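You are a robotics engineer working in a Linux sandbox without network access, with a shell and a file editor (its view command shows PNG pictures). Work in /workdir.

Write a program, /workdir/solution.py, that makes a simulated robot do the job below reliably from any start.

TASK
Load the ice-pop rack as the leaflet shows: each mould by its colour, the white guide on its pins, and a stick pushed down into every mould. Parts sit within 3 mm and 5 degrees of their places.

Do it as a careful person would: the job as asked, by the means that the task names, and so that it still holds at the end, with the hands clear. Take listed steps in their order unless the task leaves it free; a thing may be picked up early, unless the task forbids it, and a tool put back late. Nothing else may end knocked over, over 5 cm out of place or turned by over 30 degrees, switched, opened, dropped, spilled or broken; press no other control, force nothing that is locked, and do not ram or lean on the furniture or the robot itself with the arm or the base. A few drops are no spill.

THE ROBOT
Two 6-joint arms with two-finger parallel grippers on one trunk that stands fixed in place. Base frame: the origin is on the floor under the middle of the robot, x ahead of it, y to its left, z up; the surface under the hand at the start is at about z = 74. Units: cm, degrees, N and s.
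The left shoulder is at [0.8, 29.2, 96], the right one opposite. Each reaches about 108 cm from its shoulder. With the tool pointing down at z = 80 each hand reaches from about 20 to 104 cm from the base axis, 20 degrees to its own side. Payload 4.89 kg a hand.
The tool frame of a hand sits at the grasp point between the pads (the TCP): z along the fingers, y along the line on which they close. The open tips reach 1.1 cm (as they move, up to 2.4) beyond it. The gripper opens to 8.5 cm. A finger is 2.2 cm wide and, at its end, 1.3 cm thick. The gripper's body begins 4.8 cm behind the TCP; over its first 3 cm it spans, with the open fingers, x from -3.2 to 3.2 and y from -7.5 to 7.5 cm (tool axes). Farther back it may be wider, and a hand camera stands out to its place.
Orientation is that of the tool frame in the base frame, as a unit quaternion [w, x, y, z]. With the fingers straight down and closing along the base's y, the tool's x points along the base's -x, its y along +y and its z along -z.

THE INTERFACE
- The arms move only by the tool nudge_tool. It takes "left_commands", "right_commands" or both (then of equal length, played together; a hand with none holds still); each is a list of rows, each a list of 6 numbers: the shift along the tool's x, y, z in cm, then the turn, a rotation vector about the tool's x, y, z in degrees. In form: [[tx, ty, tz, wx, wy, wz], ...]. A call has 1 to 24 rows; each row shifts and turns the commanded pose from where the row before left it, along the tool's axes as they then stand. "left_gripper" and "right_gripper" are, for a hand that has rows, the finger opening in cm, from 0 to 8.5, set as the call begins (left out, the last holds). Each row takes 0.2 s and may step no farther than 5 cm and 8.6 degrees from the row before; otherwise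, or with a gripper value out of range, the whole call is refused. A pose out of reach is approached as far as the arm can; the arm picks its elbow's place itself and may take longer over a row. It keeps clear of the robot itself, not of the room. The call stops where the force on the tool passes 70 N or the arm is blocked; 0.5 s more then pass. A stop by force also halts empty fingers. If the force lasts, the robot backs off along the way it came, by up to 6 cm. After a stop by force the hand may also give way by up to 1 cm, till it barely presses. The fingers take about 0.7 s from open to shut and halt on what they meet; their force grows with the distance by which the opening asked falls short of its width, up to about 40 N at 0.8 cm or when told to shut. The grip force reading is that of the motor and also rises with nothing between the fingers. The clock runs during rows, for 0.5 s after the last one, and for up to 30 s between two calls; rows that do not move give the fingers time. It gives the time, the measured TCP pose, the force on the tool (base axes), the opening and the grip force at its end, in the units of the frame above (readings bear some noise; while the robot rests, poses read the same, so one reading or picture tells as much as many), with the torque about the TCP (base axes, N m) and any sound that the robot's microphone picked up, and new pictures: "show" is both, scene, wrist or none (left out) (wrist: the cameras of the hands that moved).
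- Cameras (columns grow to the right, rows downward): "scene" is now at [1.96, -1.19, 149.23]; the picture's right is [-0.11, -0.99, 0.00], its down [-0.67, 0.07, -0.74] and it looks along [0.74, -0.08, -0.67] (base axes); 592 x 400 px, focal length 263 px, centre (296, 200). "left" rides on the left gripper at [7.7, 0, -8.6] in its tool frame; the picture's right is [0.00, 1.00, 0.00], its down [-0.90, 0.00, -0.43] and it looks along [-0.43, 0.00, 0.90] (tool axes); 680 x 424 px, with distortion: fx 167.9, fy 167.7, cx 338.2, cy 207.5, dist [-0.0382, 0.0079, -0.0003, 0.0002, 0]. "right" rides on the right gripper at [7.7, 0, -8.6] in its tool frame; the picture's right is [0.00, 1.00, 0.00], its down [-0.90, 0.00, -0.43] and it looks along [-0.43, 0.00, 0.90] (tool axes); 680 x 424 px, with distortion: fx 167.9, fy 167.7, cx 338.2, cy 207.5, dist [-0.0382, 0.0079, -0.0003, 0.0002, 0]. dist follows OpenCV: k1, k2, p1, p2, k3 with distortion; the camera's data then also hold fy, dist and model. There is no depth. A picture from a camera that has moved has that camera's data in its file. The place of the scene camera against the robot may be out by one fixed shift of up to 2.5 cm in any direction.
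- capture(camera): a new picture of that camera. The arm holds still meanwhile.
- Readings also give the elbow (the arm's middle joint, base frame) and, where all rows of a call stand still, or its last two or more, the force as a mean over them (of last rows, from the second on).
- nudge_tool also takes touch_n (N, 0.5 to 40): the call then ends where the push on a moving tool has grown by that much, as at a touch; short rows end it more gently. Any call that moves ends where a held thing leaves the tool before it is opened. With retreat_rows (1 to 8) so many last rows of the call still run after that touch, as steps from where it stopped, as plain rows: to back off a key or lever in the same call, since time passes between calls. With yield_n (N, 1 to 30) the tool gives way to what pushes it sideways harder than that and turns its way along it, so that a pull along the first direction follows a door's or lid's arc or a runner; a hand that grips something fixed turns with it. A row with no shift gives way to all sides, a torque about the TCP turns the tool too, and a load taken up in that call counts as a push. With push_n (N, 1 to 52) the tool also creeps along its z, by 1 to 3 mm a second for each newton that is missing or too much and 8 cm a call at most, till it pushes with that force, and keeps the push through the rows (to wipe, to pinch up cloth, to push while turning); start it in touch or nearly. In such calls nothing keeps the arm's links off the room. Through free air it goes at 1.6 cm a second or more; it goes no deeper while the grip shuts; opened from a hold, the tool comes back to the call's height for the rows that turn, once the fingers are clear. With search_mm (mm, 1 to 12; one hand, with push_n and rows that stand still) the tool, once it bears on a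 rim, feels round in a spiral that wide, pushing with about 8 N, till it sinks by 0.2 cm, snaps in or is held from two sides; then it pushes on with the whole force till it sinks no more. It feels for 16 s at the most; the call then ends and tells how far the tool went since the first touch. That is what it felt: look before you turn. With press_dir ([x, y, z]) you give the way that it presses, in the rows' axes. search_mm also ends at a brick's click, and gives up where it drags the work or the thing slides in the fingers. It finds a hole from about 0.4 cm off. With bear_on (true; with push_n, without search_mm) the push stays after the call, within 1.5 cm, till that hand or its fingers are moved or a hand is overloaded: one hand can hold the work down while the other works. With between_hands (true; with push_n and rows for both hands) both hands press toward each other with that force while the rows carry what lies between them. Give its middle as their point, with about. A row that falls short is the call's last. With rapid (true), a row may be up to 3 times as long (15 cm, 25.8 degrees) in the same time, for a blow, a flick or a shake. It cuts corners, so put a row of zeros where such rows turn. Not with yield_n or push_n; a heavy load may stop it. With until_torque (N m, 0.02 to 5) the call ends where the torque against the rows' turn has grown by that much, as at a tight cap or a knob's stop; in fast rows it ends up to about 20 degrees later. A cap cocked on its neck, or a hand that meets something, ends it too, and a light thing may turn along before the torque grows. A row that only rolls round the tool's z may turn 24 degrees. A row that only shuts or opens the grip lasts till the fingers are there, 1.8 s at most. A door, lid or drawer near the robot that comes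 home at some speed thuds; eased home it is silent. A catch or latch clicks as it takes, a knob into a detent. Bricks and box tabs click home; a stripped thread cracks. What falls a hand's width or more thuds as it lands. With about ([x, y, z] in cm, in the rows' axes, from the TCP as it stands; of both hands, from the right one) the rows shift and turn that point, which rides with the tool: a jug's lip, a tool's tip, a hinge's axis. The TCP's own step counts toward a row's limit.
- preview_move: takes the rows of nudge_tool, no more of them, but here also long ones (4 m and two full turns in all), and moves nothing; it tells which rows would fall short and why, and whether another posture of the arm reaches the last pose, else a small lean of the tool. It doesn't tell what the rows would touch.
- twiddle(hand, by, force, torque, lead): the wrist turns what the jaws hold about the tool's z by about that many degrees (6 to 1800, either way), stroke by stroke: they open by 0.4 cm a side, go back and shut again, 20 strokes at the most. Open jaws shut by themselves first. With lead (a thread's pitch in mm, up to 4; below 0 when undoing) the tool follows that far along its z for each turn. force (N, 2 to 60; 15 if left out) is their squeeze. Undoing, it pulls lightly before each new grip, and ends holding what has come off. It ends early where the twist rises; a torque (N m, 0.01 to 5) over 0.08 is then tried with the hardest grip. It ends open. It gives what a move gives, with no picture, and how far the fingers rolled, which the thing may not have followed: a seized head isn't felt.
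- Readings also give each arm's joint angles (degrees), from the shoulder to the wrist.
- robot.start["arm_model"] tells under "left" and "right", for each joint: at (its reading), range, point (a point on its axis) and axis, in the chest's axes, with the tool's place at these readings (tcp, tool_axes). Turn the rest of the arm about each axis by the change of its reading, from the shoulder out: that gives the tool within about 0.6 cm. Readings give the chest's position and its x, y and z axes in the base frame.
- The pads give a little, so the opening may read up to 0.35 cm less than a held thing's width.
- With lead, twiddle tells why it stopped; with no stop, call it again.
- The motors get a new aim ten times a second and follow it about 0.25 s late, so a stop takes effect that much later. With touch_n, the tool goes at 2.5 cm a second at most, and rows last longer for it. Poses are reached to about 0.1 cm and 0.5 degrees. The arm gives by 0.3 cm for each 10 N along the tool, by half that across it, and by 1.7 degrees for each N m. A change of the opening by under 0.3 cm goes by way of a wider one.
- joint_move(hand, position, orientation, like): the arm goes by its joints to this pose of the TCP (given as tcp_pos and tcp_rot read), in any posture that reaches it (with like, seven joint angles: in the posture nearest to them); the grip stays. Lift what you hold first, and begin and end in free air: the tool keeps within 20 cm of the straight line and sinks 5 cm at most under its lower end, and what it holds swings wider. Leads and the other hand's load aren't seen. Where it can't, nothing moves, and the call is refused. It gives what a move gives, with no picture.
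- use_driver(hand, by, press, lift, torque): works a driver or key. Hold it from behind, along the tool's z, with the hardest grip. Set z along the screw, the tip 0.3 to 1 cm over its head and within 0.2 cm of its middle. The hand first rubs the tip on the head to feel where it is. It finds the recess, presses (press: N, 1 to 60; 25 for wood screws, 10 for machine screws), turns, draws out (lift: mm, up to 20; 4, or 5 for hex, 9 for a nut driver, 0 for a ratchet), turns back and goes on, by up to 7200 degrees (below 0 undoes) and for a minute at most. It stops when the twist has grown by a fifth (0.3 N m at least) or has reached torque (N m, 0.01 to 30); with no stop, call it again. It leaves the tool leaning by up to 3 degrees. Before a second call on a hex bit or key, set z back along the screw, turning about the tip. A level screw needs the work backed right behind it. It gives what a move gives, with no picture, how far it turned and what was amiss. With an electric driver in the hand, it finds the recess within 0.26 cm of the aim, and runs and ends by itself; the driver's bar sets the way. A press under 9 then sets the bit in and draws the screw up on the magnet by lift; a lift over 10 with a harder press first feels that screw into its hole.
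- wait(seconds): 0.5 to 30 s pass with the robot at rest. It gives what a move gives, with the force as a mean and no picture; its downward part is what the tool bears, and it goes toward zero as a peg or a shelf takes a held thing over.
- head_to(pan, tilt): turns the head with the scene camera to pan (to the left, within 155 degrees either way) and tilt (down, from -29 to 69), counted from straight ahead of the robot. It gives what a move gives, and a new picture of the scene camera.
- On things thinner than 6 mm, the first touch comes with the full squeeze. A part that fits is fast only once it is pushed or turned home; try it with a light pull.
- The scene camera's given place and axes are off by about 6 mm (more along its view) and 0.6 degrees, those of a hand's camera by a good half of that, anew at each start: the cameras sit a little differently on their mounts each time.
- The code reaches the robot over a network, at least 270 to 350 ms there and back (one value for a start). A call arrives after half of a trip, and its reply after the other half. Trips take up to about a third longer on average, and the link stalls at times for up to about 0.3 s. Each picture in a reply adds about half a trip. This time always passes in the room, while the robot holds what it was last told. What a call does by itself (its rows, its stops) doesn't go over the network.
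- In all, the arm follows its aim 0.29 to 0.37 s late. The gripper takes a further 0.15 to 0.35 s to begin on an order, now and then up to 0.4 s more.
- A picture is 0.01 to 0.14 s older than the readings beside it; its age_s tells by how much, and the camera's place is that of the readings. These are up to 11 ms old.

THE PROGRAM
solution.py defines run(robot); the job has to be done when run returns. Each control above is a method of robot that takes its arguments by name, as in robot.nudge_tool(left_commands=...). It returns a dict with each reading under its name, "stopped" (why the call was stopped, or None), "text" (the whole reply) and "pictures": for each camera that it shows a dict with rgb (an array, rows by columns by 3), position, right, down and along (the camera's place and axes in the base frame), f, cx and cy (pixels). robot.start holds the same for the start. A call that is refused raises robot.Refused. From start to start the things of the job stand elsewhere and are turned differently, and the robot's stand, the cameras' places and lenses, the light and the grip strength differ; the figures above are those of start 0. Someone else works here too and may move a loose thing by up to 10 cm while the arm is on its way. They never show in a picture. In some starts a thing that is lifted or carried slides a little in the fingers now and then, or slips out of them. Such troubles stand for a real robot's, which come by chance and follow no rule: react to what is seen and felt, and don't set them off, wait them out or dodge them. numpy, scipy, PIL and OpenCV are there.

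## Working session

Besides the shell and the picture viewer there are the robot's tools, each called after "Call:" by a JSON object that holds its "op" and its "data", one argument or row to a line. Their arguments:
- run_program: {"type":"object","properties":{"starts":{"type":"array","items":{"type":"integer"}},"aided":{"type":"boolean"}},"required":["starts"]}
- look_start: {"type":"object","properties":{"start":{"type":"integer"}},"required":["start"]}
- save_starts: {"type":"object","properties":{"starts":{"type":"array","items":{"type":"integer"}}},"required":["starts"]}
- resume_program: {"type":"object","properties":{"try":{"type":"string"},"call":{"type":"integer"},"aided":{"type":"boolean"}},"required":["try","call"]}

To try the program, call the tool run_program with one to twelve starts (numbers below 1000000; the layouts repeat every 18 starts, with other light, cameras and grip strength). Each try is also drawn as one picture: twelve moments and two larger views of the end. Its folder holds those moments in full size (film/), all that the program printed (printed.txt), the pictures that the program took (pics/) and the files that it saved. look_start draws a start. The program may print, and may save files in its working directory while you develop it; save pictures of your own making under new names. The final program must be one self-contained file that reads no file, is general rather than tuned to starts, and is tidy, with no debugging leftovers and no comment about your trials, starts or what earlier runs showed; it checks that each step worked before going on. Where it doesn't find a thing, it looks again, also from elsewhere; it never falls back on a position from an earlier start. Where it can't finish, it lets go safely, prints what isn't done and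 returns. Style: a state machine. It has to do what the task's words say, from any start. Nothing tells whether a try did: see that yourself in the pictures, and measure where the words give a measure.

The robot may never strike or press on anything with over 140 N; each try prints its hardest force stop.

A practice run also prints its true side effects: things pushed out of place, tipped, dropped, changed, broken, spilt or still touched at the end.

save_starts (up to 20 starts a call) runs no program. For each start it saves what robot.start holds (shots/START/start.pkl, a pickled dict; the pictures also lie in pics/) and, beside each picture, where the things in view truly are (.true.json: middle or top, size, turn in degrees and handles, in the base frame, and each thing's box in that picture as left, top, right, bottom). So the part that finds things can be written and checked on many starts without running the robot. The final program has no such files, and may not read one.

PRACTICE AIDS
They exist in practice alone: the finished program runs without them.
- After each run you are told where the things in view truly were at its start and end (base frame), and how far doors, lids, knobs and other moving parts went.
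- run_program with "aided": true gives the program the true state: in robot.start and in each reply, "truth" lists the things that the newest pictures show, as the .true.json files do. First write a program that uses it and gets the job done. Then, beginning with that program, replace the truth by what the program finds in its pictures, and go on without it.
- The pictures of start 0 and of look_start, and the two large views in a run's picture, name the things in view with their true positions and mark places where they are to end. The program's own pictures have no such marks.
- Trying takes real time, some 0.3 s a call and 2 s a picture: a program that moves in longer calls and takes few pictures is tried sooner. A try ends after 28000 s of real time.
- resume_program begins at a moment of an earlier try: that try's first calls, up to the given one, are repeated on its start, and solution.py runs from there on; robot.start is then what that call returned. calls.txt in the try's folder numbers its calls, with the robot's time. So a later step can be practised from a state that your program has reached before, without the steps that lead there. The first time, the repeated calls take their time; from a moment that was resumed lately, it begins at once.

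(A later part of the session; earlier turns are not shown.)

Call:
{"op": "run_program", "data": {
  "starts": [104,105,106,107,108,109,110,111,112,113,114,115]
}}

```text
start 104: the program ran to its end; ended at 1202 s after 366 calls; force stops 0; side effects: none; picture: runs/024_start104/film.png
truly, at the start (base frame, cm): ice-pop rack middle [86.3, -17.5, 79.9], turned -94.0 degrees; mamey mould middle [95.4, 6.6, 79.2], turned -94.0 degrees; mamey mould middle [87.8, 12.4, 79.2], turned -94.0 degrees; lime mould middle [95.0, 1.4, 79.2], turned -94.0 degrees; lime mould middle [78.3, 17.8, 78.7], turned -102.0 degrees; hibiscus mould middle [95.7, 11.8, 79.2], turned -94.0 degrees; hibiscus mould middle [87.0, 2.0, 79.2], turned -94.0 degrees; pineapple mould middle [86.4, 27.0, 78.7], turned -116.0 degrees; pineapple mould middle [78.1, 11.7, 78.7], turned -134.0 degrees; slotted stick guide middle [105.0, -18.1, 75.7], turned -87.0 degrees; ice-pop stick middle [82.8, -41.9, 80.4], turned -53.0 degrees; ice-pop stick middle [86.9, -39.1, 80.4], turned -53.0 degrees; ice-pop stick middle [84.9, -44.8, 80.4], turned -53.0 degrees; ice-pop stick middle [89.0, -42.0, 80.4], turned -53.0 degrees; ice-pop stick middle [87.1, -47.7, 80.4], turned -53.0 degrees; ice-pop stick middle [91.2, -44.9, 80.4], turned -53.0 degrees
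truly, at the end (base frame, cm): ice-pop rack middle [86.3, -17.5, 79.9], turned -94.0 degrees; mamey mould middle [90.3, -9.5, 79.4], turned -94.0 degrees; mamey mould middle [83.5, -9.0, 79.4], turned -94.0 degrees; lime mould middle [83.1, -14.5, 79.4], turned -94.0 degrees; lime mould middle [89.9, -15.0, 79.4], turned -94.0 degrees; hibiscus mould middle [82.7, -20.0, 79.4], turned -93.0 degrees; hibiscus mould middle [89.5, -20.5, 79.4], turned -94.0 degrees; pineapple mould middle [82.3, -25.4, 79.4], turned -94.0 degrees; slotted stick guide middle [86.3, -17.5, 85.9], turned -94.0 degrees; ice-pop stick middle [83.5, -8.9, 83.7], turned 86.0 degrees
The pineapple mould stopped 0.7 cm above its place.
The pineapple mould didn't get to its goal.
The rack is loaded.

start 105: the program ran to its end; ended at 1148 s after 351 calls; force stops 0; side effects: none; picture: runs/024_start105/film.png
truly, at the start (base frame, cm): ice-pop rack middle [73.0, -13.6, 79.9], turned -93.0 degrees; mamey mould middle [83.7, 10.4, 79.2], turned -97.0 degrees; mamey mould middle [62.8, 19.2, 78.7], turned 167.0 degrees; lime mould middle [83.0, 5.2, 79.2], turned -97.0 degrees; lime mould middle [68.1, 33.1, 78.7], turned -43.0 degrees; hibiscus mould middle [84.3, 15.6, 79.2], turned -97.0 degrees; hibiscus mould middle [75.1, 6.2, 79.2], turned -97.0 degrees; pineapple mould middle [76.5, 34.7, 78.7], turned -124.0 degrees; pineapple mould middle [66.7, 8.8, 78.7], turned -29.0 degrees; slotted stick guide middle [91.4, -15.4, 75.7], turned 84.0 degrees; ice-pop stick middle [63.9, -35.5, 80.4], turned -82.0 degrees; ice-pop stick middle [68.9, -35.0, 80.4], turned -82.0 degrees; ice-pop stick middle [64.4, -39.1, 80.4], turned -82.0 degrees; ice-pop stick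 middle [69.4, -38.6, 80.4], turned -82.0 degrees; ice-pop stick middle [64.9, -42.7, 80.4], turned -82.0 degrees; ice-pop stick middle [69.9, -42.2, 80.4], turned -82.0 degrees
truly, at the end (base frame, cm): ice-pop rack middle [73.0, -13.6, 79.9], turned -93.0 degrees; mamey mould middle [70.1, -5.3, 79.4], turned -96.0 degrees; lime mould middle [69.8, -10.8, 79.4], turned -93.0 degrees; hibiscus mould middle [69.5, -16.2, 79.4], turned -93.0 degrees; pineapple mould middle [69.2, -21.8, 79.4], turned 87.0 degrees; slotted stick guide middle [73.1, -13.6, 85.9], turned 87.0 degrees; ice-pop stick middle [76.3, -16.5, 83.7], turned -93.0 degrees; ice-pop stick middle [76.1, -22.0, 83.7], turned -93.0 degrees; ice-pop stick middle [76.9, -5.5, 83.7], turned 87.0 degrees; ice-pop stick middle [76.7, -11.1, 83.7], turned -93.0 degrees; ice-pop stick middle [69.6, -16.2, 83.7], turned 87.0 degrees; ice-pop stick middle [69.2, -21.6, 83.7], turned 87.0 degrees; ice-pop stick middle [70.2, -5.2, 83.7], turned 87.0 degrees; ice-pop stick middle [69.9, -10.7, 83.7], turned -93.0 degrees; guide cap middle [69.2, 46.0, 75.4], turned -90.0 degrees
The stick left the fingers.
The rack is loaded.

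start 106: the program ran to its end; ended at 1088 s after 356 calls; force stops 0; side effects: none; picture: runs/024_start106/film.png
truly, at the start (base frame, cm): ice-pop rack middle [76.5, -12.2, 79.9], turned -88.0 degrees; mamey mould middle [84.9, 12.4, 79.2], turned -90.0 degrees; mamey mould middle [77.0, 17.6, 79.2], turned -90.0 degrees; lime mould middle [84.9, 7.2, 79.2], turned -90.0 degrees; lime mould middle [80.1, 31.4, 78.7], turned -139.0 degrees; hibiscus mould middle [85.0, 17.6, 79.2], turned -90.0 degrees; hibiscus mould middle [68.3, 8.2, 78.7], turned -161.0 degrees; pineapple mould middle [94.8, 20.5, 78.7], turned -12.0 degrees; pineapple mould middle [69.0, 15.0, 78.7], turned 89.0 degrees; slotted stick guide middle [95.0, -12.0, 75.7], turned -90.0 degrees; ice-pop stick middle [79.7, -29.4, 80.4], turned -89.0 degrees; ice-pop stick middle [84.7, -29.6, 80.4], turned -89.0 degrees; ice-pop stick middle [79.8, -33.0, 80.4], turned -89.0 degrees; ice-pop stick middle [84.8, -33.2, 80.4], turned -89.0 degrees; ice-pop stick middle [79.9, -36.6, 80.4], turned -89.0 degrees; ice-pop stick middle [84.9, -36.8, 80.4], turned -89.0 degrees
truly, at the end (base frame, cm): ice-pop rack middle [76.5, -12.2, 79.9], turned -88.0 degrees; mamey mould middle [72.8, -4.1, 79.4], turned -88.0 degrees; lime mould middle [73.0, -9.6, 79.4], turned -88.0 degrees; hibiscus mould middle [73.1, -15.0, 79.4], turned -88.0 degrees; pineapple mould middle [73.3, -20.6, 79.4], turned -88.0 degrees; slotted stick guide middle [76.5, -12.1, 85.9], turned -88.0 degrees; ice-pop stick middle [79.6, -3.8, 83.7], turned -88.0 degrees; ice-pop stick middle [79.8, -9.3, 83.7], turned -88.0 degrees; ice-pop stick middle [79.9, -14.7, 83.7], turned -87.0 degrees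; ice-pop stick middle [80.1, -20.3, 83.7], turned -88.0 degrees; ice-pop stick middle [73.4, -20.5, 83.7], turned -88.0 degrees; ice-pop stick middle [73.2, -15.1, 83.7], turned -88.0 degrees; ice-pop stick middle [72.8, -4.0, 83.7], turned -88.0 degrees; ice-pop stick middle [72.9, -9.5, 83.7], turned -88.0 degrees
The rack is loaded.

start 107: the program ran to its end; ended at 1053 s after 333 calls; force stops 0; side effects: none; picture: runs/024_start107/film.png
truly, at the start (base frame, cm): ice-pop rack middle [77.3, -12.6, 79.9], turned -95.0 degrees; mamey mould middle [86.9, 12.4, 79.2], turned -89.0 degrees; mamey mould middle [78.7, 17.4, 79.2], turned -89.0 degrees; lime mould middle [87.0, 7.2, 79.2], turned -89.0 degrees; lime mould middle [70.1, 24.4, 78.7], turned -54.0 degrees; hibiscus mould middle [86.7, 17.6, 79.2], turned -89.0 degrees; hibiscus mould middle [68.7, 6.2, 78.7], turned 139.0 degrees; pineapple mould middle [94.6, 32.0, 78.7], turned 130.0 degrees; pineapple mould middle [78.9, 12.2, 79.2], turned -89.0 degrees; slotted stick guide middle [95.0, -13.7, 75.7], turned -92.0 degrees; ice-pop stick middle [77.8, -31.0, 80.4], turned -85.0 degrees; ice-pop stick middle [82.8, -30.8, 80.4], turned -85.0 degrees; ice-pop stick middle [78.1, -34.6, 80.4], turned -85.0 degrees; ice-pop stick middle [83.1, -34.4, 80.4], turned -85.0 degrees; ice-pop stick middle [78.5, -38.2, 80.4], turned -85.0 degrees; ice-pop stick middle [83.5, -38.0, 80.4], turned -85.0 degrees
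truly, at the end (base frame, cm): ice-pop rack middle [77.3, -12.6, 79.9], turned -95.0 degrees; mamey mould middle [74.5, -4.1, 79.4], turned -95.0 degrees; lime mould middle [74.2, -9.5, 79.4], turned -95.0 degrees; hibiscus mould middle [73.7, -15.0, 79.4], turned -95.0 degrees; pineapple mould middle [73.1, -20.6, 79.4], turned 85.0 degrees; slotted stick guide middle [77.3, -12.6, 85.9], turned 85.0 degrees; ice-pop stick middle [81.3, -4.7, 83.7], turned -95.0 degrees; ice-pop stick middle [80.8, -10.1, 83.7], turned -94.0 degrees; ice-pop stick middle [80.4, -15.6, 83.7], turned -95.0 degrees; ice-pop stick middle [79.9, -21.1, 83.7], turned -95.0 degrees; ice-pop stick middle [73.7, -15.0, 83.7], turned -95.0 degrees; ice-pop stick middle [73.1, -20.5, 83.7], turned -95.0 degrees; ice-pop stick middle [74.5, -4.0, 83.7], turned 85.0 degrees; ice-pop stick middle [74.2, -9.6, 83.7], turned -95.0 degrees
The rack is loaded.

start 108: the program ran to its end; ended at 1152 s after 370 calls; force stops 0; side effects: none; picture: runs/024_start108/film.png
truly, at the start (base frame, cm): ice-pop rack middle [76.8, -21.4, 79.9], turned -88.0 degrees; mamey mould middle [94.5, 9.3, 78.7], turned 17.0 degrees; mamey mould middle [73.7, 8.4, 79.2], turned -90.0 degrees; lime mould middle [99.6, -2.2, 78.7], turned 75.0 degrees; lime mould middle [70.3, 24.2, 78.7], turned -65.0 degrees; hibiscus mould middle [81.7, 8.3, 79.2], turned -90.0 degrees; hibiscus mould middle [73.6, -2.0, 79.2], turned -90.0 degrees; pineapple mould middle [88.1, 15.0, 78.7], turned -105.0 degrees; pineapple mould middle [73.6, 3.2, 79.2], turned -90.0 degrees; slotted stick guide middle [94.6, -20.1, 75.7], turned -90.0 degrees; ice-pop stick middle [75.4, -42.1, 80.4], turned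 -87.0 degrees; ice-pop stick middle [80.4, -42.0, 80.4], turned -87.0 degrees; ice-pop stick middle [75.6, -45.6, 80.4], turned -87.0 degrees; ice-pop stick middle [80.6, -45.6, 80.4], turned -87.0 degrees; ice-pop stick middle [75.8, -49.2, 80.4], turned -87.0 degrees; ice-pop stick middle [80.8, -49.2, 80.4], turned -87.0 degrees
truly, at the end (base frame, cm): ice-pop rack middle [76.9, -21.4, 79.9], turned -88.0 degrees; mamey mould middle [73.1, -13.3, 79.4], turned 93.0 degrees; mamey mould middle [80.0, -13.1, 79.4], turned -88.0 degrees; lime mould middle [73.4, -18.8, 79.4], turned 92.0 degrees; lime mould middle [80.0, -18.6, 79.4], turned -88.0 degrees; hibiscus mould middle [73.5, -24.2, 79.4], turned -88.0 degrees; hibiscus mould middle [80.3, -24.1, 79.4], turned -88.0 degrees; pineapple mould middle [73.8, -29.8, 79.4], turned -88.0 degrees; pineapple mould middle [80.7, -29.5, 79.4], turned -87.0 degrees; slotted stick guide middle [76.9, -21.4, 85.9], turned -88.0 degrees; ice-pop stick middle [80.0, -12.9, 83.7], turned -88.0 degrees; ice-pop stick middle [80.1, -18.4, 83.7], turned -87.0 degrees
The lime mould doesn't stand where it was let go.
The rack is loaded.

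start 109: the program ran to its end; ended at 1764 s after 417 calls; force stops 0; side effects: pop stick on the floor; picture: runs/024_start109/film.png
truly, at the start (base frame, cm): ice-pop rack middle [75.8, -21.6, 79.9], turned -84.0 degrees; mamey mould middle [84.2, 2.9, 79.2], turned -90.0 degrees; mamey mould middle [69.2, 6.7, 78.7], turned -4.0 degrees; lime mould middle [84.2, -2.3, 79.2], turned -90.0 degrees; lime mould middle [74.5, 19.7, 78.7], turned -36.0 degrees; hibiscus mould middle [84.2, 8.1, 79.2], turned -90.0 degrees; hibiscus mould middle [76.2, -2.3, 79.2], turned -90.0 degrees; pineapple mould middle [84.2, 13.3, 79.2], turned -90.0 degrees; pineapple mould middle [68.3, 0.8, 78.7], turned -90.0 degrees; slotted stick guide middle [97.8, -26.0, 75.7], turned -78.0 degrees; ice-pop stick middle [75.2, -45.8, 80.4], turned -93.0 degrees; ice-pop stick middle [80.1, -46.2, 80.4], turned -93.0 degrees; ice-pop stick middle [75.0, -49.4, 80.4], turned -93.0 degrees; ice-pop stick middle [80.0, -49.8, 80.4], turned -93.0 degrees; ice-pop stick middle [74.8, -53.0, 80.4], turned -93.0 degrees; ice-pop stick middle [79.8, -53.4, 80.4], turned -93.0 degrees
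truly, at the end (base frame, cm): ice-pop rack middle [75.8, -21.6, 79.9], turned -84.0 degrees; mamey mould middle [71.5, -13.7, 79.4], turned -83.0 degrees; lime mould middle [72.2, -19.2, 79.4], turned -83.0 degrees; hibiscus mould middle [72.6, -24.8, 79.4], turned -84.0 degrees; pineapple mould middle [73.3, -30.1, 79.4], turned -84.0 degrees; slotted stick guide middle [75.9, -20.9, 88.9], turned -82.0 degrees; ice-pop stick middle [74.8, -53.1, 80.4], turned -92.0 degrees; ice-pop stick middle [74.6, -56.7, 80.4], turned -92.0 degrees; ice-pop stick middle [79.6, -56.9, 80.4], turned -92.0 degrees
The stick left the fingers.
The stick wasn't gripped.
The stick wasn't gripped.
The stick wasn't gripped.
The stick left the fingers.
The stick had to be dragged.
The rack isn't where it was.
The rack wasn't found again.
The stick left the fingers.
The stick wasn't found again.
Not in the rack: stick, stick, stick, stick, stick

start 110: the program ran to its end; ended at 1106 s after 355 calls; force stops 0; side effects: none; picture: runs/024_start110/film.png
truly, at the start (base frame, cm): ice-pop rack middle [76.4, -18.7, 79.9], turned -91.0 degrees; mamey mould middle [83.5, 7.0, 79.2], turned -95.0 degrees; mamey mould middle [65.9, 13.2, 78.7], turned -29.0 degrees; lime mould middle [83.1, 1.8, 79.2], turned -95.0 degrees; lime mould middle [82.8, 26.3, 78.7], turned 107.0 degrees; hibiscus mould middle [83.9, 12.2, 79.2], turned -95.0 degrees; hibiscus mould middle [75.1, 2.4, 79.2], turned -95.0 degrees; pineapple mould middle [84.3, 17.3, 79.2], turned -95.0 degrees; pineapple mould middle [75.5, 7.6, 79.2], turned -95.0 degrees; slotted stick guide middle [96.8, -25.1, 75.7], turned -93.0 degrees; ice-pop stick middle [78.2, -36.4, 80.4], turned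 -85.0 degrees; ice-pop stick middle [83.2, -36.2, 80.4], turned -85.0 degrees; ice-pop stick middle [78.5, -40.0, 80.4], turned -85.0 degrees; ice-pop stick middle [83.5, -39.7, 80.4], turned -85.0 degrees; ice-pop stick middle [78.9, -43.5, 80.4], turned -85.0 degrees; ice-pop stick middle [83.9, -43.3, 80.4], turned -85.0 degrees
truly, at the end (base frame, cm): ice-pop rack middle [76.4, -18.7, 79.9], turned -91.0 degrees; mamey mould middle [73.2, -10.3, 79.4], turned -92.0 degrees; lime mould middle [73.0, -15.9, 79.4], turned 89.0 degrees; hibiscus mould middle [72.8, -21.4, 79.4], turned -91.0 degrees; pineapple mould middle [72.8, -26.8, 79.4], turned -91.0 degrees; slotted stick guide middle [76.4, -18.6, 85.9], turned -91.0 degrees; ice-pop stick middle [80.0, -10.5, 83.7], turned -91.0 degrees; ice-pop stick middle [79.8, -15.9, 83.7], turned -91.0 degrees; ice-pop stick middle [79.7, -21.4, 83.7], turned -91.0 degrees; ice-pop stick middle [79.6, -26.9, 83.7], turned -91.0 degrees; ice-pop stick middle [72.9, -21.4, 83.7], turned -91.0 degrees; ice-pop stick middle [72.8, -26.7, 83.7], turned -91.0 degrees; ice-pop stick middle [73.1, -10.4, 83.7], turned 89.0 degrees; ice-pop stick middle [73.1, -15.8, 83.7], turned -91.0 degrees
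The stick may not be home.
The rack is loaded.

start 111: the program ran to its end; ended at 1242 s after 383 calls; force stops 0; side effects: none; picture: runs/024_start111/film.png
truly, at the start (base frame, cm): ice-pop rack middle [82.9, -12.9, 79.9], turned -98.0 degrees; mamey mould middle [89.2, 12.9, 79.2], turned -90.0 degrees; mamey mould middle [71.7, 16.4, 78.7], turned -41.0 degrees; lime mould middle [89.2, 7.7, 79.2], turned -90.0 degrees; lime mould middle [80.8, 33.0, 78.7], turned 170.0 degrees; hibiscus mould middle [89.2, 18.1, 79.2], turned -90.0 degrees; hibiscus mould middle [72.5, 6.5, 78.7], turned -106.0 degrees; pineapple mould middle [89.2, 23.3, 79.2], turned -90.0 degrees; pineapple mould middle [81.2, 12.9, 79.2], turned -90.0 degrees; slotted stick guide middle [102.7, -2.2, 75.7], turned -93.0 degrees; ice-pop stick middle [79.5, -34.5, 80.4], turned -101.0 degrees; ice-pop stick middle [84.4, -35.6, 80.4], turned -101.0 degrees; ice-pop stick middle [78.8, -38.0, 80.4], turned -101.0 degrees; ice-pop stick middle [83.7, -39.2, 80.4], turned -101.0 degrees; ice-pop stick middle [78.1, -41.5, 80.4], turned -101.0 degrees; ice-pop stick middle [83.0, -42.7, 80.4], turned -101.0 degrees
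truly, at the end (base frame, cm): ice-pop rack middle [82.9, -12.9, 79.9], turned -98.0 degrees; mamey mould middle [80.8, -4.3, 79.4], turned -98.0 degrees; lime mould middle [80.1, -9.7, 79.4], turned -99.0 degrees; hibiscus mould middle [79.1, -15.2, 79.5], turned -98.0 degrees; pineapple mould middle [78.4, -20.7, 79.4], turned -98.0 degrees; slotted stick guide middle [83.0, -12.9, 85.9], turned -98.0 degrees; ice-pop stick middle [85.9, -16.2, 83.7], turned -98.0 degrees; ice-pop stick middle [85.2, -21.5, 83.7], turned -98.0 degrees; ice-pop stick middle [86.7, -10.6, 83.7], turned -98.0 degrees; ice-pop stick middle [87.5, -5.3, 83.7], turned -98.0 degrees; ice-pop stick middle [79.2, -15.1, 83.7], turned 82.0 degrees; ice-pop stick middle [78.4, -20.6, 83.7], turned 82.0 degrees; ice-pop stick middle [80.1, -9.8, 83.7], turned 82.0 degrees; ice-pop stick middle [80.9, -4.3, 83.7], turned 81.0 degrees
The stick left the fingers.
The rack is loaded.

start 112: the program ran to its end; ended at 1084 s after 332 calls; force stops 0; side effects: none; picture: runs/024_start112/film.png
truly, at the start (base frame, cm): ice-pop rack middle [75.5, -13.2, 79.9], turned -89.0 degrees; mamey mould middle [83.9, 12.1, 79.2], turned -93.0 degrees; mamey mould middle [76.2, 17.7, 79.2], turned -93.0 degrees; lime mould middle [96.1, 9.2, 78.7], turned 28.0 degrees; lime mould middle [74.0, 33.2, 78.7], turned -161.0 degrees; hibiscus mould middle [84.2, 17.3, 79.2], turned -93.0 degrees; hibiscus mould middle [75.7, 7.3, 79.2], turned -93.0 degrees; pineapple mould middle [96.8, 18.2, 78.7], turned -43.0 degrees; pineapple mould middle [75.9, 12.5, 79.2], turned -93.0 degrees; slotted stick guide middle [95.1, -11.8, 75.7], turned 98.0 degrees; ice-pop stick middle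 [77.2, -37.3, 80.4], turned -60.0 degrees; ice-pop stick middle [81.7, -35.0, 80.4], turned -60.0 degrees; ice-pop stick middle [79.0, -40.4, 80.4], turned -60.0 degrees; ice-pop stick middle [83.5, -38.1, 80.4], turned -60.0 degrees; ice-pop stick middle [80.8, -43.6, 80.4], turned -60.0 degrees; ice-pop stick middle [85.3, -41.3, 80.4], turned -60.0 degrees
truly, at the end (base frame, cm): ice-pop rack middle [75.5, -13.2, 79.9], turned -89.0 degrees; mamey mould middle [72.0, -5.0, 79.4], turned -88.0 degrees; lime mould middle [72.1, -10.6, 79.4], turned 92.0 degrees; hibiscus mould middle [72.2, -16.0, 79.4], turned -89.0 degrees; pineapple mould middle [72.2, -21.6, 79.4], turned -89.0 degrees; slotted stick guide middle [75.6, -13.2, 85.9], turned 91.0 degrees; ice-pop stick middle [78.9, -10.4, 83.7], turned 92.0 degrees; ice-pop stick middle [79.0, -15.8, 83.7], turned 91.0 degrees; ice-pop stick middle [78.9, -4.8, 83.7], turned 92.0 degrees; ice-pop stick middle [79.1, -21.4, 83.7], turned 92.0 degrees; ice-pop stick middle [72.2, -16.1, 83.7], turned 91.0 degrees; ice-pop stick middle [72.4, -21.6, 83.7], turned -89.0 degrees; ice-pop stick middle [71.9, -5.1, 83.7], turned -89.0 degrees; ice-pop stick middle [72.1, -10.5, 83.7], turned -88.0 degrees
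The rack is loaded.

start 113: the program ran to its end; ended at 1046 s after 334 calls; force stops 0; side effects: none; picture: runs/024_start113/film.png
truly, at the start (base frame, cm): ice-pop rack middle [70.8, -11.9, 79.9], turned -94.0 degrees; mamey mould middle [80.0, 11.7, 79.2], turned -96.0 degrees; mamey mould middle [72.6, 17.6, 79.2], turned -96.0 degrees; lime mould middle [79.5, 6.5, 79.2], turned -96.0 degrees; lime mould middle [73.3, 27.8, 78.7], turned 170.0 degrees; hibiscus mould middle [80.5, 16.8, 79.2], turned -96.0 degrees; hibiscus mould middle [71.5, 7.3, 79.2], turned -96.0 degrees; pineapple mould middle [88.8, 22.5, 78.7], turned -96.0 degrees; pineapple mould middle [64.5, 11.2, 78.7], turned -38.0 degrees; slotted stick guide middle [89.1, -12.0, 75.7], turned -89.0 degrees; ice-pop stick middle [77.9, -29.3, 80.4], turned -91.0 degrees; ice-pop stick middle [82.9, -29.6, 80.4], turned -91.0 degrees; ice-pop stick middle [77.8, -32.9, 80.4], turned -91.0 degrees; ice-pop stick middle [82.8, -33.2, 80.4], turned -91.0 degrees; ice-pop stick middle [77.8, -36.5, 80.4], turned -91.0 degrees; ice-pop stick middle [82.8, -36.8, 80.4], turned -91.0 degrees
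truly, at the end (base frame, cm): ice-pop rack middle [70.9, -11.9, 79.9], turned -94.0 degrees; mamey mould middle [68.0, -3.4, 79.4], turned -94.0 degrees; lime mould middle [67.6, -9.0, 79.4], turned 86.0 degrees; hibiscus mould middle [67.3, -14.4, 79.4], turned -94.0 degrees; pineapple mould middle [67.0, -20.0, 79.4], turned -94.0 degrees; slotted stick guide middle [70.9, -12.0, 85.9], turned -94.0 degrees; ice-pop stick middle [66.9, -20.0, 83.7], turned -93.0 degrees; ice-pop stick middle [74.4, -9.4, 83.7], turned -93.0 degrees; ice-pop stick middle [74.0, -14.9, 83.7], turned -94.0 degrees; ice-pop stick middle [73.7, -20.5, 83.7], turned -93.0 degrees; ice-pop stick middle [74.8, -4.0, 83.7], turned -93.0 degrees; ice-pop stick middle [67.4, -14.5, 83.7], turned -94.0 degrees; ice-pop stick middle [68.0, -3.5, 83.7], turned 86.0 degrees; ice-pop stick middle [67.7, -9.0, 83.7], turned -94.0 degrees; guide cap middle [69.2, 46.0, 75.4], turned -90.0 degrees; cross handle middle [66.7, 60.0, 74.9], turned -90.0 degrees
The rack is loaded.

start 114: the program ran to its end; ended at 1091 s after 351 calls; force stops 0; side effects: none; picture: runs/024_start114/film.png
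truly, at the start (base frame, cm): ice-pop rack middle [71.1, -17.5, 79.9], turned -83.0 degrees; mamey mould middle [79.2, 7.9, 79.2], turned -90.0 degrees; mamey mould middle [63.6, 16.2, 78.7], turned -169.0 degrees; lime mould middle [79.2, 2.7, 79.2], turned -90.0 degrees; lime mould middle [77.3, 25.7, 78.7], turned 103.0 degrees; hibiscus mould middle [79.2, 13.1, 79.2], turned -90.0 degrees; hibiscus mould middle [71.2, 2.7, 79.2], turned -90.0 degrees; pineapple mould middle [79.2, 18.3, 79.2], turned -90.0 degrees; pineapple mould middle [62.4, 5.9, 78.7], turned -57.0 degrees; slotted stick guide middle [93.1, -14.3, 75.7], turned -88.0 degrees; ice-pop stick middle [77.0, -38.5, 80.4], turned -80.0 degrees; ice-pop stick middle [82.0, -37.8, 80.4], turned -80.0 degrees; ice-pop stick middle [77.7, -42.0, 80.4], turned -80.0 degrees; ice-pop stick middle [82.6, -41.4, 80.4], turned -80.0 degrees; ice-pop stick middle [78.3, -45.6, 80.4], turned -80.0 degrees; ice-pop stick middle [83.3, -44.9, 80.4], turned -80.0 degrees
truly, at the end (base frame, cm): ice-pop rack middle [71.1, -17.5, 79.9], turned -83.0 degrees; mamey mould middle [66.8, -9.7, 79.4], turned -84.0 degrees; lime mould middle [67.3, -15.1, 79.4], turned -83.0 degrees; hibiscus mould middle [67.9, -20.7, 79.4], turned -84.0 degrees; pineapple mould middle [68.6, -26.1, 79.4], turned -83.0 degrees; slotted stick guide middle [71.1, -17.5, 85.9], turned -83.0 degrees; ice-pop stick middle [73.4, -8.8, 83.7], turned -83.0 degrees; ice-pop stick middle [74.1, -14.3, 83.7], turned -83.0 degrees; ice-pop stick middle [74.8, -19.8, 83.7], turned -83.0 degrees; ice-pop stick middle [75.3, -25.3, 83.7], turned -83.0 degrees; ice-pop stick middle [68.0, -20.6, 83.7], turned 97.0 degrees; ice-pop stick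 middle [68.7, -26.0, 83.7], turned -83.0 degrees; ice-pop stick middle [66.8, -9.6, 83.7], turned -83.0 degrees; ice-pop stick middle [67.5, -15.1, 83.7], turned -83.0 degrees; cross handle middle [66.7, 55.0, 74.9], turned -90.0 degrees; guide cap middle [69.2, 41.0, 75.4], turned -90.0 degrees
The hibiscus mould stopped 5.2 cm above its place.
The rack is loaded.

start 115: the program ran to its end; ended at 1025 s after 331 calls; force stops 0; side effects: none; picture: runs/024_start115/film.png
truly, at the start (base frame, cm): ice-pop rack middle [64.7, -12.5, 79.9], turned -90.0 degrees; mamey mould middle [81.4, 10.2, 78.7], turned 170.0 degrees; mamey mould middle [63.6, 16.0, 79.2], turned -92.0 degrees; lime mould middle [71.3, 5.4, 79.2], turned -92.0 degrees; lime mould middle [64.1, 34.1, 78.7], turned -57.0 degrees; hibiscus mould middle [71.6, 15.8, 79.2], turned -92.0 degrees; hibiscus mould middle [63.3, 5.6, 79.2], turned -92.0 degrees; pineapple mould middle [88.8, 26.5, 78.7], turned 120.0 degrees; pineapple mould middle [63.4, 10.8, 79.2], turned -92.0 degrees; slotted stick guide middle [85.8, -10.3, 75.7], turned -93.0 degrees; ice-pop stick middle [71.8, -29.8, 80.4], turned -96.0 degrees; ice-pop stick middle [76.7, -30.6, 80.4], turned -96.0 degrees; ice-pop stick middle [71.4, -33.4, 80.4], turned -96.0 degrees; ice-pop stick middle [76.3, -34.2, 80.4], turned -96.0 degrees; ice-pop stick middle [71.0, -37.0, 80.4], turned -96.0 degrees; ice-pop stick middle [75.9, -37.7, 80.4], turned -96.0 degrees
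truly, at the end (base frame, cm): ice-pop rack middle [64.7, -12.5, 79.9], turned -90.0 degrees; mamey mould middle [61.4, -4.3, 79.4], turned -90.0 degrees; lime mould middle [61.4, -9.7, 79.4], turned -90.0 degrees; hibiscus mould middle [61.3, -15.3, 79.4], turned -91.0 degrees; pineapple mould middle [61.3, -20.8, 79.4], turned -90.0 degrees; slotted stick guide middle [64.7, -12.5, 85.9], turned -90.0 degrees; ice-pop stick middle [61.2, -20.7, 83.7], turned -90.0 degrees; ice-pop stick middle [68.2, -4.3, 83.7], turned -90.0 degrees; ice-pop stick middle [68.1, -9.8, 83.7], turned -90.0 degrees; ice-pop stick middle [68.1, -15.2, 83.7], turned -90.0 degrees; ice-pop stick middle [68.0, -20.7, 83.7], turned -90.0 degrees; ice-pop stick middle [61.3, -15.2, 83.7], turned -90.0 degrees; ice-pop stick middle [61.4, -9.7, 83.7], turned -90.0 degrees; ice-pop stick middle [61.5, -4.3, 83.7], turned 90.0 degrees; guide cap middle [64.2, 46.0, 75.4], turned -90.0 degrees; cross handle middle [61.7, 60.0, 74.9], turned -90.0 degrees
The rack is loaded.
```

View /workdir/runs/024_start109/film.png

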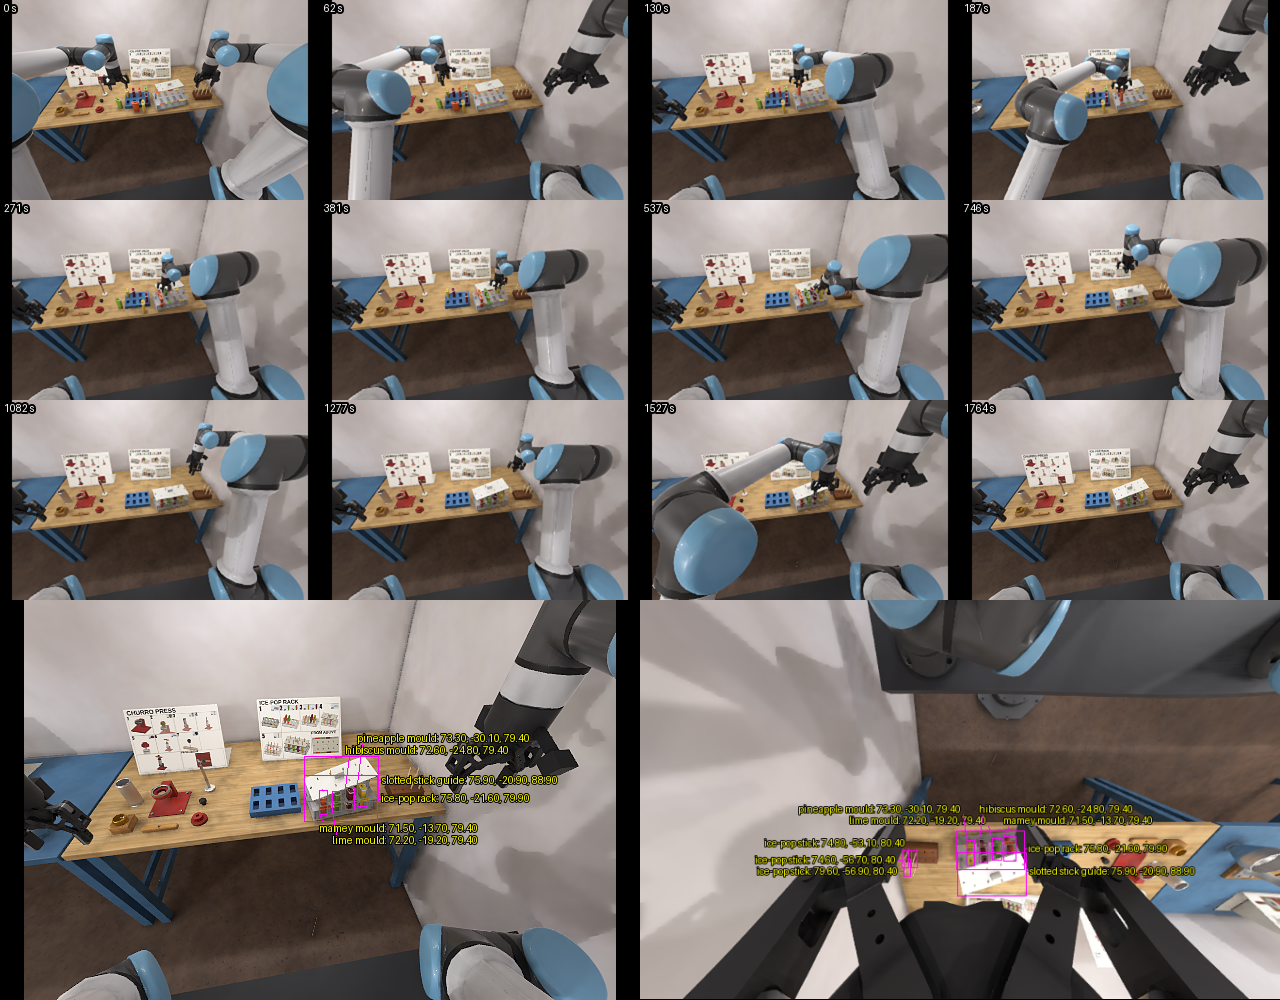

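```bash
cd /workdir && ls runs/024_start109 runs/024_start109/film && ls runs/024_start109/pics | tail -100 | grep png | tr '\n' ' ' && cat runs/024_start109/printed.txt && tail -150 runs/024_start109/calls.txt | cut -c1-200; cat rl.py
```

```text
runs/024_start109:
calls.txt
film
film.png
pics
printed.txt
solution.py

runs/024_start109/film:
00_0s.png
01_62s.png
02_130s.png
03_187s.png
04_271s.png
05_381s.png
06_537s.png
07_746s.png
08_1082s.png
09_1277s.png
10_1527s.png
11_1764s.png
393_right.png 394_right.png 395_right.png 396_right.png 397_right.png 398_right.png 400_right.png 404_right.png 408_right.png 411_left.png 412_left.png 413_left.png 414_left.png 415_left.png 416_left.png 417_left.png 418_left.png 419_left.png 429_left.png 430_left.png 432_right.png 433_right.png 435_left.png 437_left.png 439_right.png 440_right.png 442_left.png 444_right.png 445_right.png 446_right.png 449_left.png 450_left.png 452_right.png 453_right.png 454_right.png 455_right.png 456_right.png 457_right.png 459_left.png 460_left.png 461_left.png 462_left.png 463_left.png 464_left.png 465_left.png 466_left.png 467_left.png 469_left.png 470_left.png 472_right.png The stick left the fingers.
The stick wasn't gripped.
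The stick wasn't gripped.
The stick wasn't gripped.
The stick left the fingers.
The stick had to be dragged.
The rack isn't where it was.
The rack wasn't found again.
The stick left the fingers.
The stick wasn't found again.
Not in the rack: stick, stick, stick, stick, stick
268 850.1 s nudge_tool
269 872.1 s nudge_tool
270 874.5 s nudge_tool
271 877.1 s nudge_tool
272 879.5 s nudge_tool
273 914.2 s nudge_tool
274 922.0 s nudge_tool
275 924.4 s nudge_tool
276 926.3 s nudge_tool
277 929.1 s nudge_tool
278 933.9 s nudge_tool
279 936.9 s nudge_tool
280 939.9 s nudge_tool
281 942.5 s nudge_tool
282 965.0 s nudge_tool
283 967.4 s nudge_tool
284 969.8 s nudge_tool
285 972.2 s nudge_tool
286 998.5 s nudge_tool
287 1006.1 s nudge_tool
288 1008.4 s nudge_tool
289 1010.2 s nudge_tool
290 1013.0 s nudge_tool
291 1017.0 s nudge_tool
292 1020.0 s nudge_tool
293 1022.4 s nudge_tool
294 1025.0 s nudge_tool
295 1048.9 s nudge_tool
296 1051.3 s nudge_tool
297 1053.7 s nudge_tool
298 1056.1 s nudge_tool
299 1082.0 s nudge_tool
300 1089.7 s nudge_tool
301 1092.0 s nudge_tool
302 1093.7 s nudge_tool
303 1096.5 s nudge_tool
304 1101.2 s nudge_tool
305 1103.8 s nudge_tool
306 1106.6 s nudge_tool
307 1109.3 s nudge_tool
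308 1133.0 s nudge_tool
309 1135.4 s nudge_tool
310 1137.8 s nudge_tool
311 1140.2 s nudge_tool
312 1169.3 s nudge_tool
313 1176.7 s nudge_tool
314 1179.1 s nudge_tool
315 1182.3 s nudge_tool
316 1185.8 s nudge_tool
317 1187.2 s nudge_tool
318 1190.6 s nudge_tool
319 1193.4 s nudge_tool
320 1196.2 s nudge_tool
321 1198.0 s nudge_tool
322 1199.8 s nudge_tool
323 1204.6 s nudge_tool
324 1207.2 s nudge_tool
325 1210.2 s nudge_tool
326 1213.2 s nudge_tool
327 1236.7 s nudge_tool
328 1239.5 s nudge_tool
329 1242.1 s nudge_tool
330 1244.5 s nudge_tool
331 1276.8 s nudge_tool
332 1284.4 s nudge_tool
333 1286.7 s nudge_tool
334 1289.9 s nudge_tool
335 1292.3 s nudge_tool
336 1293.9 s nudge_tool
337 1296.0 s nudge_tool
338 1299.0 s nudge_tool
339 1301.1 s nudge_tool
340 1303.5 s nudge_tool
341 1306.1 s nudge_tool
342 1308.5 s nudge_tool
343 1332.7 s nudge_tool
344 1335.5 s nudge_tool
345 1338.1 s nudge_tool
346 1340.5 s nudge_tool
347 1373.0 s nudge_tool
348 1381.9 s nudge_tool
349 1384.0 s nudge_tool
350 1387.2 s nudge_tool
351 1389.5 s nudge_tool
352 1390.9 s nudge_tool
353 1394.3 s nudge_tool
354 1397.1 s nudge_tool
355 1401.3 s nudge_tool
356 1406.9 s nudge_tool
357 1408.6 s nudge_tool
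358 1412.9 s nudge_tool
359 1417.7 s nudge_tool
360 1421.2 s nudge_tool
361 1424.9 s nudge_tool
362 1427.5 s nudge_tool
363 1434.1 s nudge_tool
364 1438.2 s nudge_tool
365 1440.8 s nudge_tool
366 1444.1 s nudge_tool
367 1446.7 s nudge_tool
368 1458.0 s nudge_tool
369 1463.8 s nudge_tool
370 1469.5 s nudge_tool
371 1475.3 s nudge_tool
372 1476.5 s nudge_tool
373 1478.7 s nudge_tool
374 1481.5 s nudge_tool
375 1483.8 s nudge_tool
376 1489.2 s nudge_tool
377 1491.6 s nudge_tool
378 1496.4 s nudge_tool
379 1499.2 s nudge_tool
380 1501.6 s nudge_tool
381 1522.0 s nudge_tool
382 1526.8 s nudge_tool
383 1529.2 s nudge_tool
384 1533.6 s nudge_tool
385 1537.0 s nudge_tool
386 1539.4 s nudge_tool
387 1559.4 s nudge_tool
388 1564.0 s nudge_tool
389 1568.6 s nudge_tool
390 1572.2 s nudge_tool
391 1574.6 s nudge_tool
392 1577.2 s nudge_tool
393 1610.8 s nudge_tool
394 1614.0 s nudge_tool
395 1616.8 s nudge_tool
396 1620.5 s nudge_tool
397 1623.7 s nudge_tool
398 1626.5 s nudge_tool
399 1629.3 s nudge_tool
400 1631.9 s nudge_tool
401 1635.5 s nudge_tool
402 1638.0 s nudge_tool
403 1642.6 s nudge_tool
404 1646.4 s nudge_tool
405 1649.0 s nudge_tool
406 1652.4 s nudge_tool
407 1655.0 s nudge_tool
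408 1687.9 s nudge_tool
409 1690.3 s nudge_tool
410 1692.7 s nudge_tool
411 1695.1 s nudge_tool
412 1714.7 s nudge_tool
413 1717.3 s nudge_tool
414 1719.7 s nudge_tool
415 1724.3 s nudge_tool
416 1729.3 s nudge_tool
417 1764.2 s nudge_tool
exec(open('/workdir/load.py').read())
class Run:
        s.path=path if '/' in path else 'runs/'+path; s.L=pickle.load(open(s.path+'/log.pkl','rb')); s.cams={}
        F=[f for f in sorted(glob.glob(s.path+'/pics/*.png'),key=lambda f:int(f.split('/')[-1].split('_')[0])) if 'scene' not in f and '/000_' not in f]; s.files=dict(zip(s.pics(),F))
        s.err=next((r['errors'] for r in reversed(s.L) if 'errors' in r),None)
    def view(s,i,h=None):
        r=s.L[i]; h=h or [k for k in r['pictures'] if k!='scene'][0]; p=dict(r['pictures'][h])
        p['rgb']=np.array(Image.open(s.files[i]).convert('RGB'))
        if h not in s.cams:
            s.cams[h]=Camera(p)
            if s.err: s.cams[h].error=s.err[h].copy()
        v=View(p,s.cams[h],tool_of(r,h),r[h+'_opening']); v.hand=h; v.i=i; v.truth=r.get('truth'); v.opening=r[h+'_opening']; return v
    def pics(s): return [i for i,r in enumerate(s.L) if i and any(k!='scene' for k in r['pictures'])]
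    def world(s,i):
        for r in s.L[i::-1]:
            if 'world' in r: return [(k,f,Pose(p,R),c) for k,f,p,R,c in r['world']]
def crop(v,box,z=4,pts=()):
    x0,y0,x1,y1=box; im=cv2.resize(v.rgb[y0:y1,x0:x1],None,fx=z,fy=z,interpolation=cv2.INTER_CUBIC)
    for px,col in pts:
        for p in px: cv2.circle(im,tuple(np.int32(((p-[x0,y0]+.5)*z-.5)*16)),int(16*1.3),col,-1,cv2.LINE_AA,4)
    return im
def grips(R,kind):
    """(held pose by world+measured tool, pad axis, picture indices before first stop/open)"""
    out=[]
    for i,r in enumerate(R.L):
        kw=r['call'][1]
        for h in HANDS:
            if kw.get(h+'_gripper')==0.0:
                t=tool_of(r,h); k,f,p,c=min([w for w in R.world(i-1) if w[0] in HANDLING],key=lambda w:np.linalg.norm(w[2](HANDLING[w[0]].grip*UP)-t.p))
                if k!=kind: continue
                held=t.inverse()@p; g=min([g for g in grasps_of(kind) if g.twist==0],key=lambda g:np.linalg.norm(rotvec_of(g.tool.R@held.R))); nom=g.tool.inverse()
                d=held(HANDLING[k].grip*UP)-nom(HANDLING[k].grip*UP); rv=rotvec_of(held.R@nom.R.T)
                gp=nom(HANDLING[k].grip*UP); Rr=turn([0,rv[1],0])@nom.R; held=Pose(gp+d*[1,0,1]-Rr@(HANDLING[k].grip*UP),Rr)
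                js=[]
                for j in range(i+1,len(R.L)):
                    if R.L[j]['stopped'] or R.L[j]['call'][1].get(h+'_gripper'): break
                    if R.L[j]['pictures']: js.append(j)
                out.append((held,g,js,f))
    return out
def mkworld(R,i):
    w=World(); W=R.world(i); sticks=[]
    for k,f,p,c in W:
        if k in('rack','guide','holder','tray') and c is None: getattr(w,k).put(p)
    it=iter(w.sticks)
    for k,f,p,c in W:
        car={None:None,'rack':w.rack,'holder':w.holder,'gripper':None}[c]
        if k=='mould': m=Thing('mould',flavour=f); m.put(p,car); w.moulds.append(m)
        if k=='stick': next(it).put(p,car)
        if k=='guide': w.guide.put(p,car)
    return w
def show_fit(v,fit,box,z=4,reach=.15):
    s=sight(v,fit.edges,fit.pose,reach,fit.boxes); P=fit.edges.at(fit.pose).points; f=(unit((fit.pose.inverse()(v.eye.p)-fit.edges.points)*[1,1,0])*fit.edges.outward).sum(1)
    k=v.sees(P,fit.boxes)&(f>=fit.edges.facing[:,0])&(f<=fit.edges.facing[:,1]); good=np.abs(s.linearise(fit.pose)[0])<.9
    return crop(v,box,z,[(v.project(P[k]),(255,0,0)),(s.pixels[good],(0,255,255))])
def surveyed(R):
    i=next(i for i,r in enumerate(R.L) if 'world' in r); w=mkworld(R,i); vs=[R.view(j) for j in R.pics() if j<=i]
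    w.read_colours(vs); w.table=Table(vs,w.things()); w.views=vs; return w
def world_at(R,i):
    s=surveyed(R); w=mkworld(R,i); w.table,w.columns,w.hues=s.table,s.columns,s.hues
    for t in w.sticks[sum(k=='stick' for k,*_ in R.world(i)):]: t.put(None)
    return w,{h:Arm(h,R.L[0]) for h in HANDS}
```

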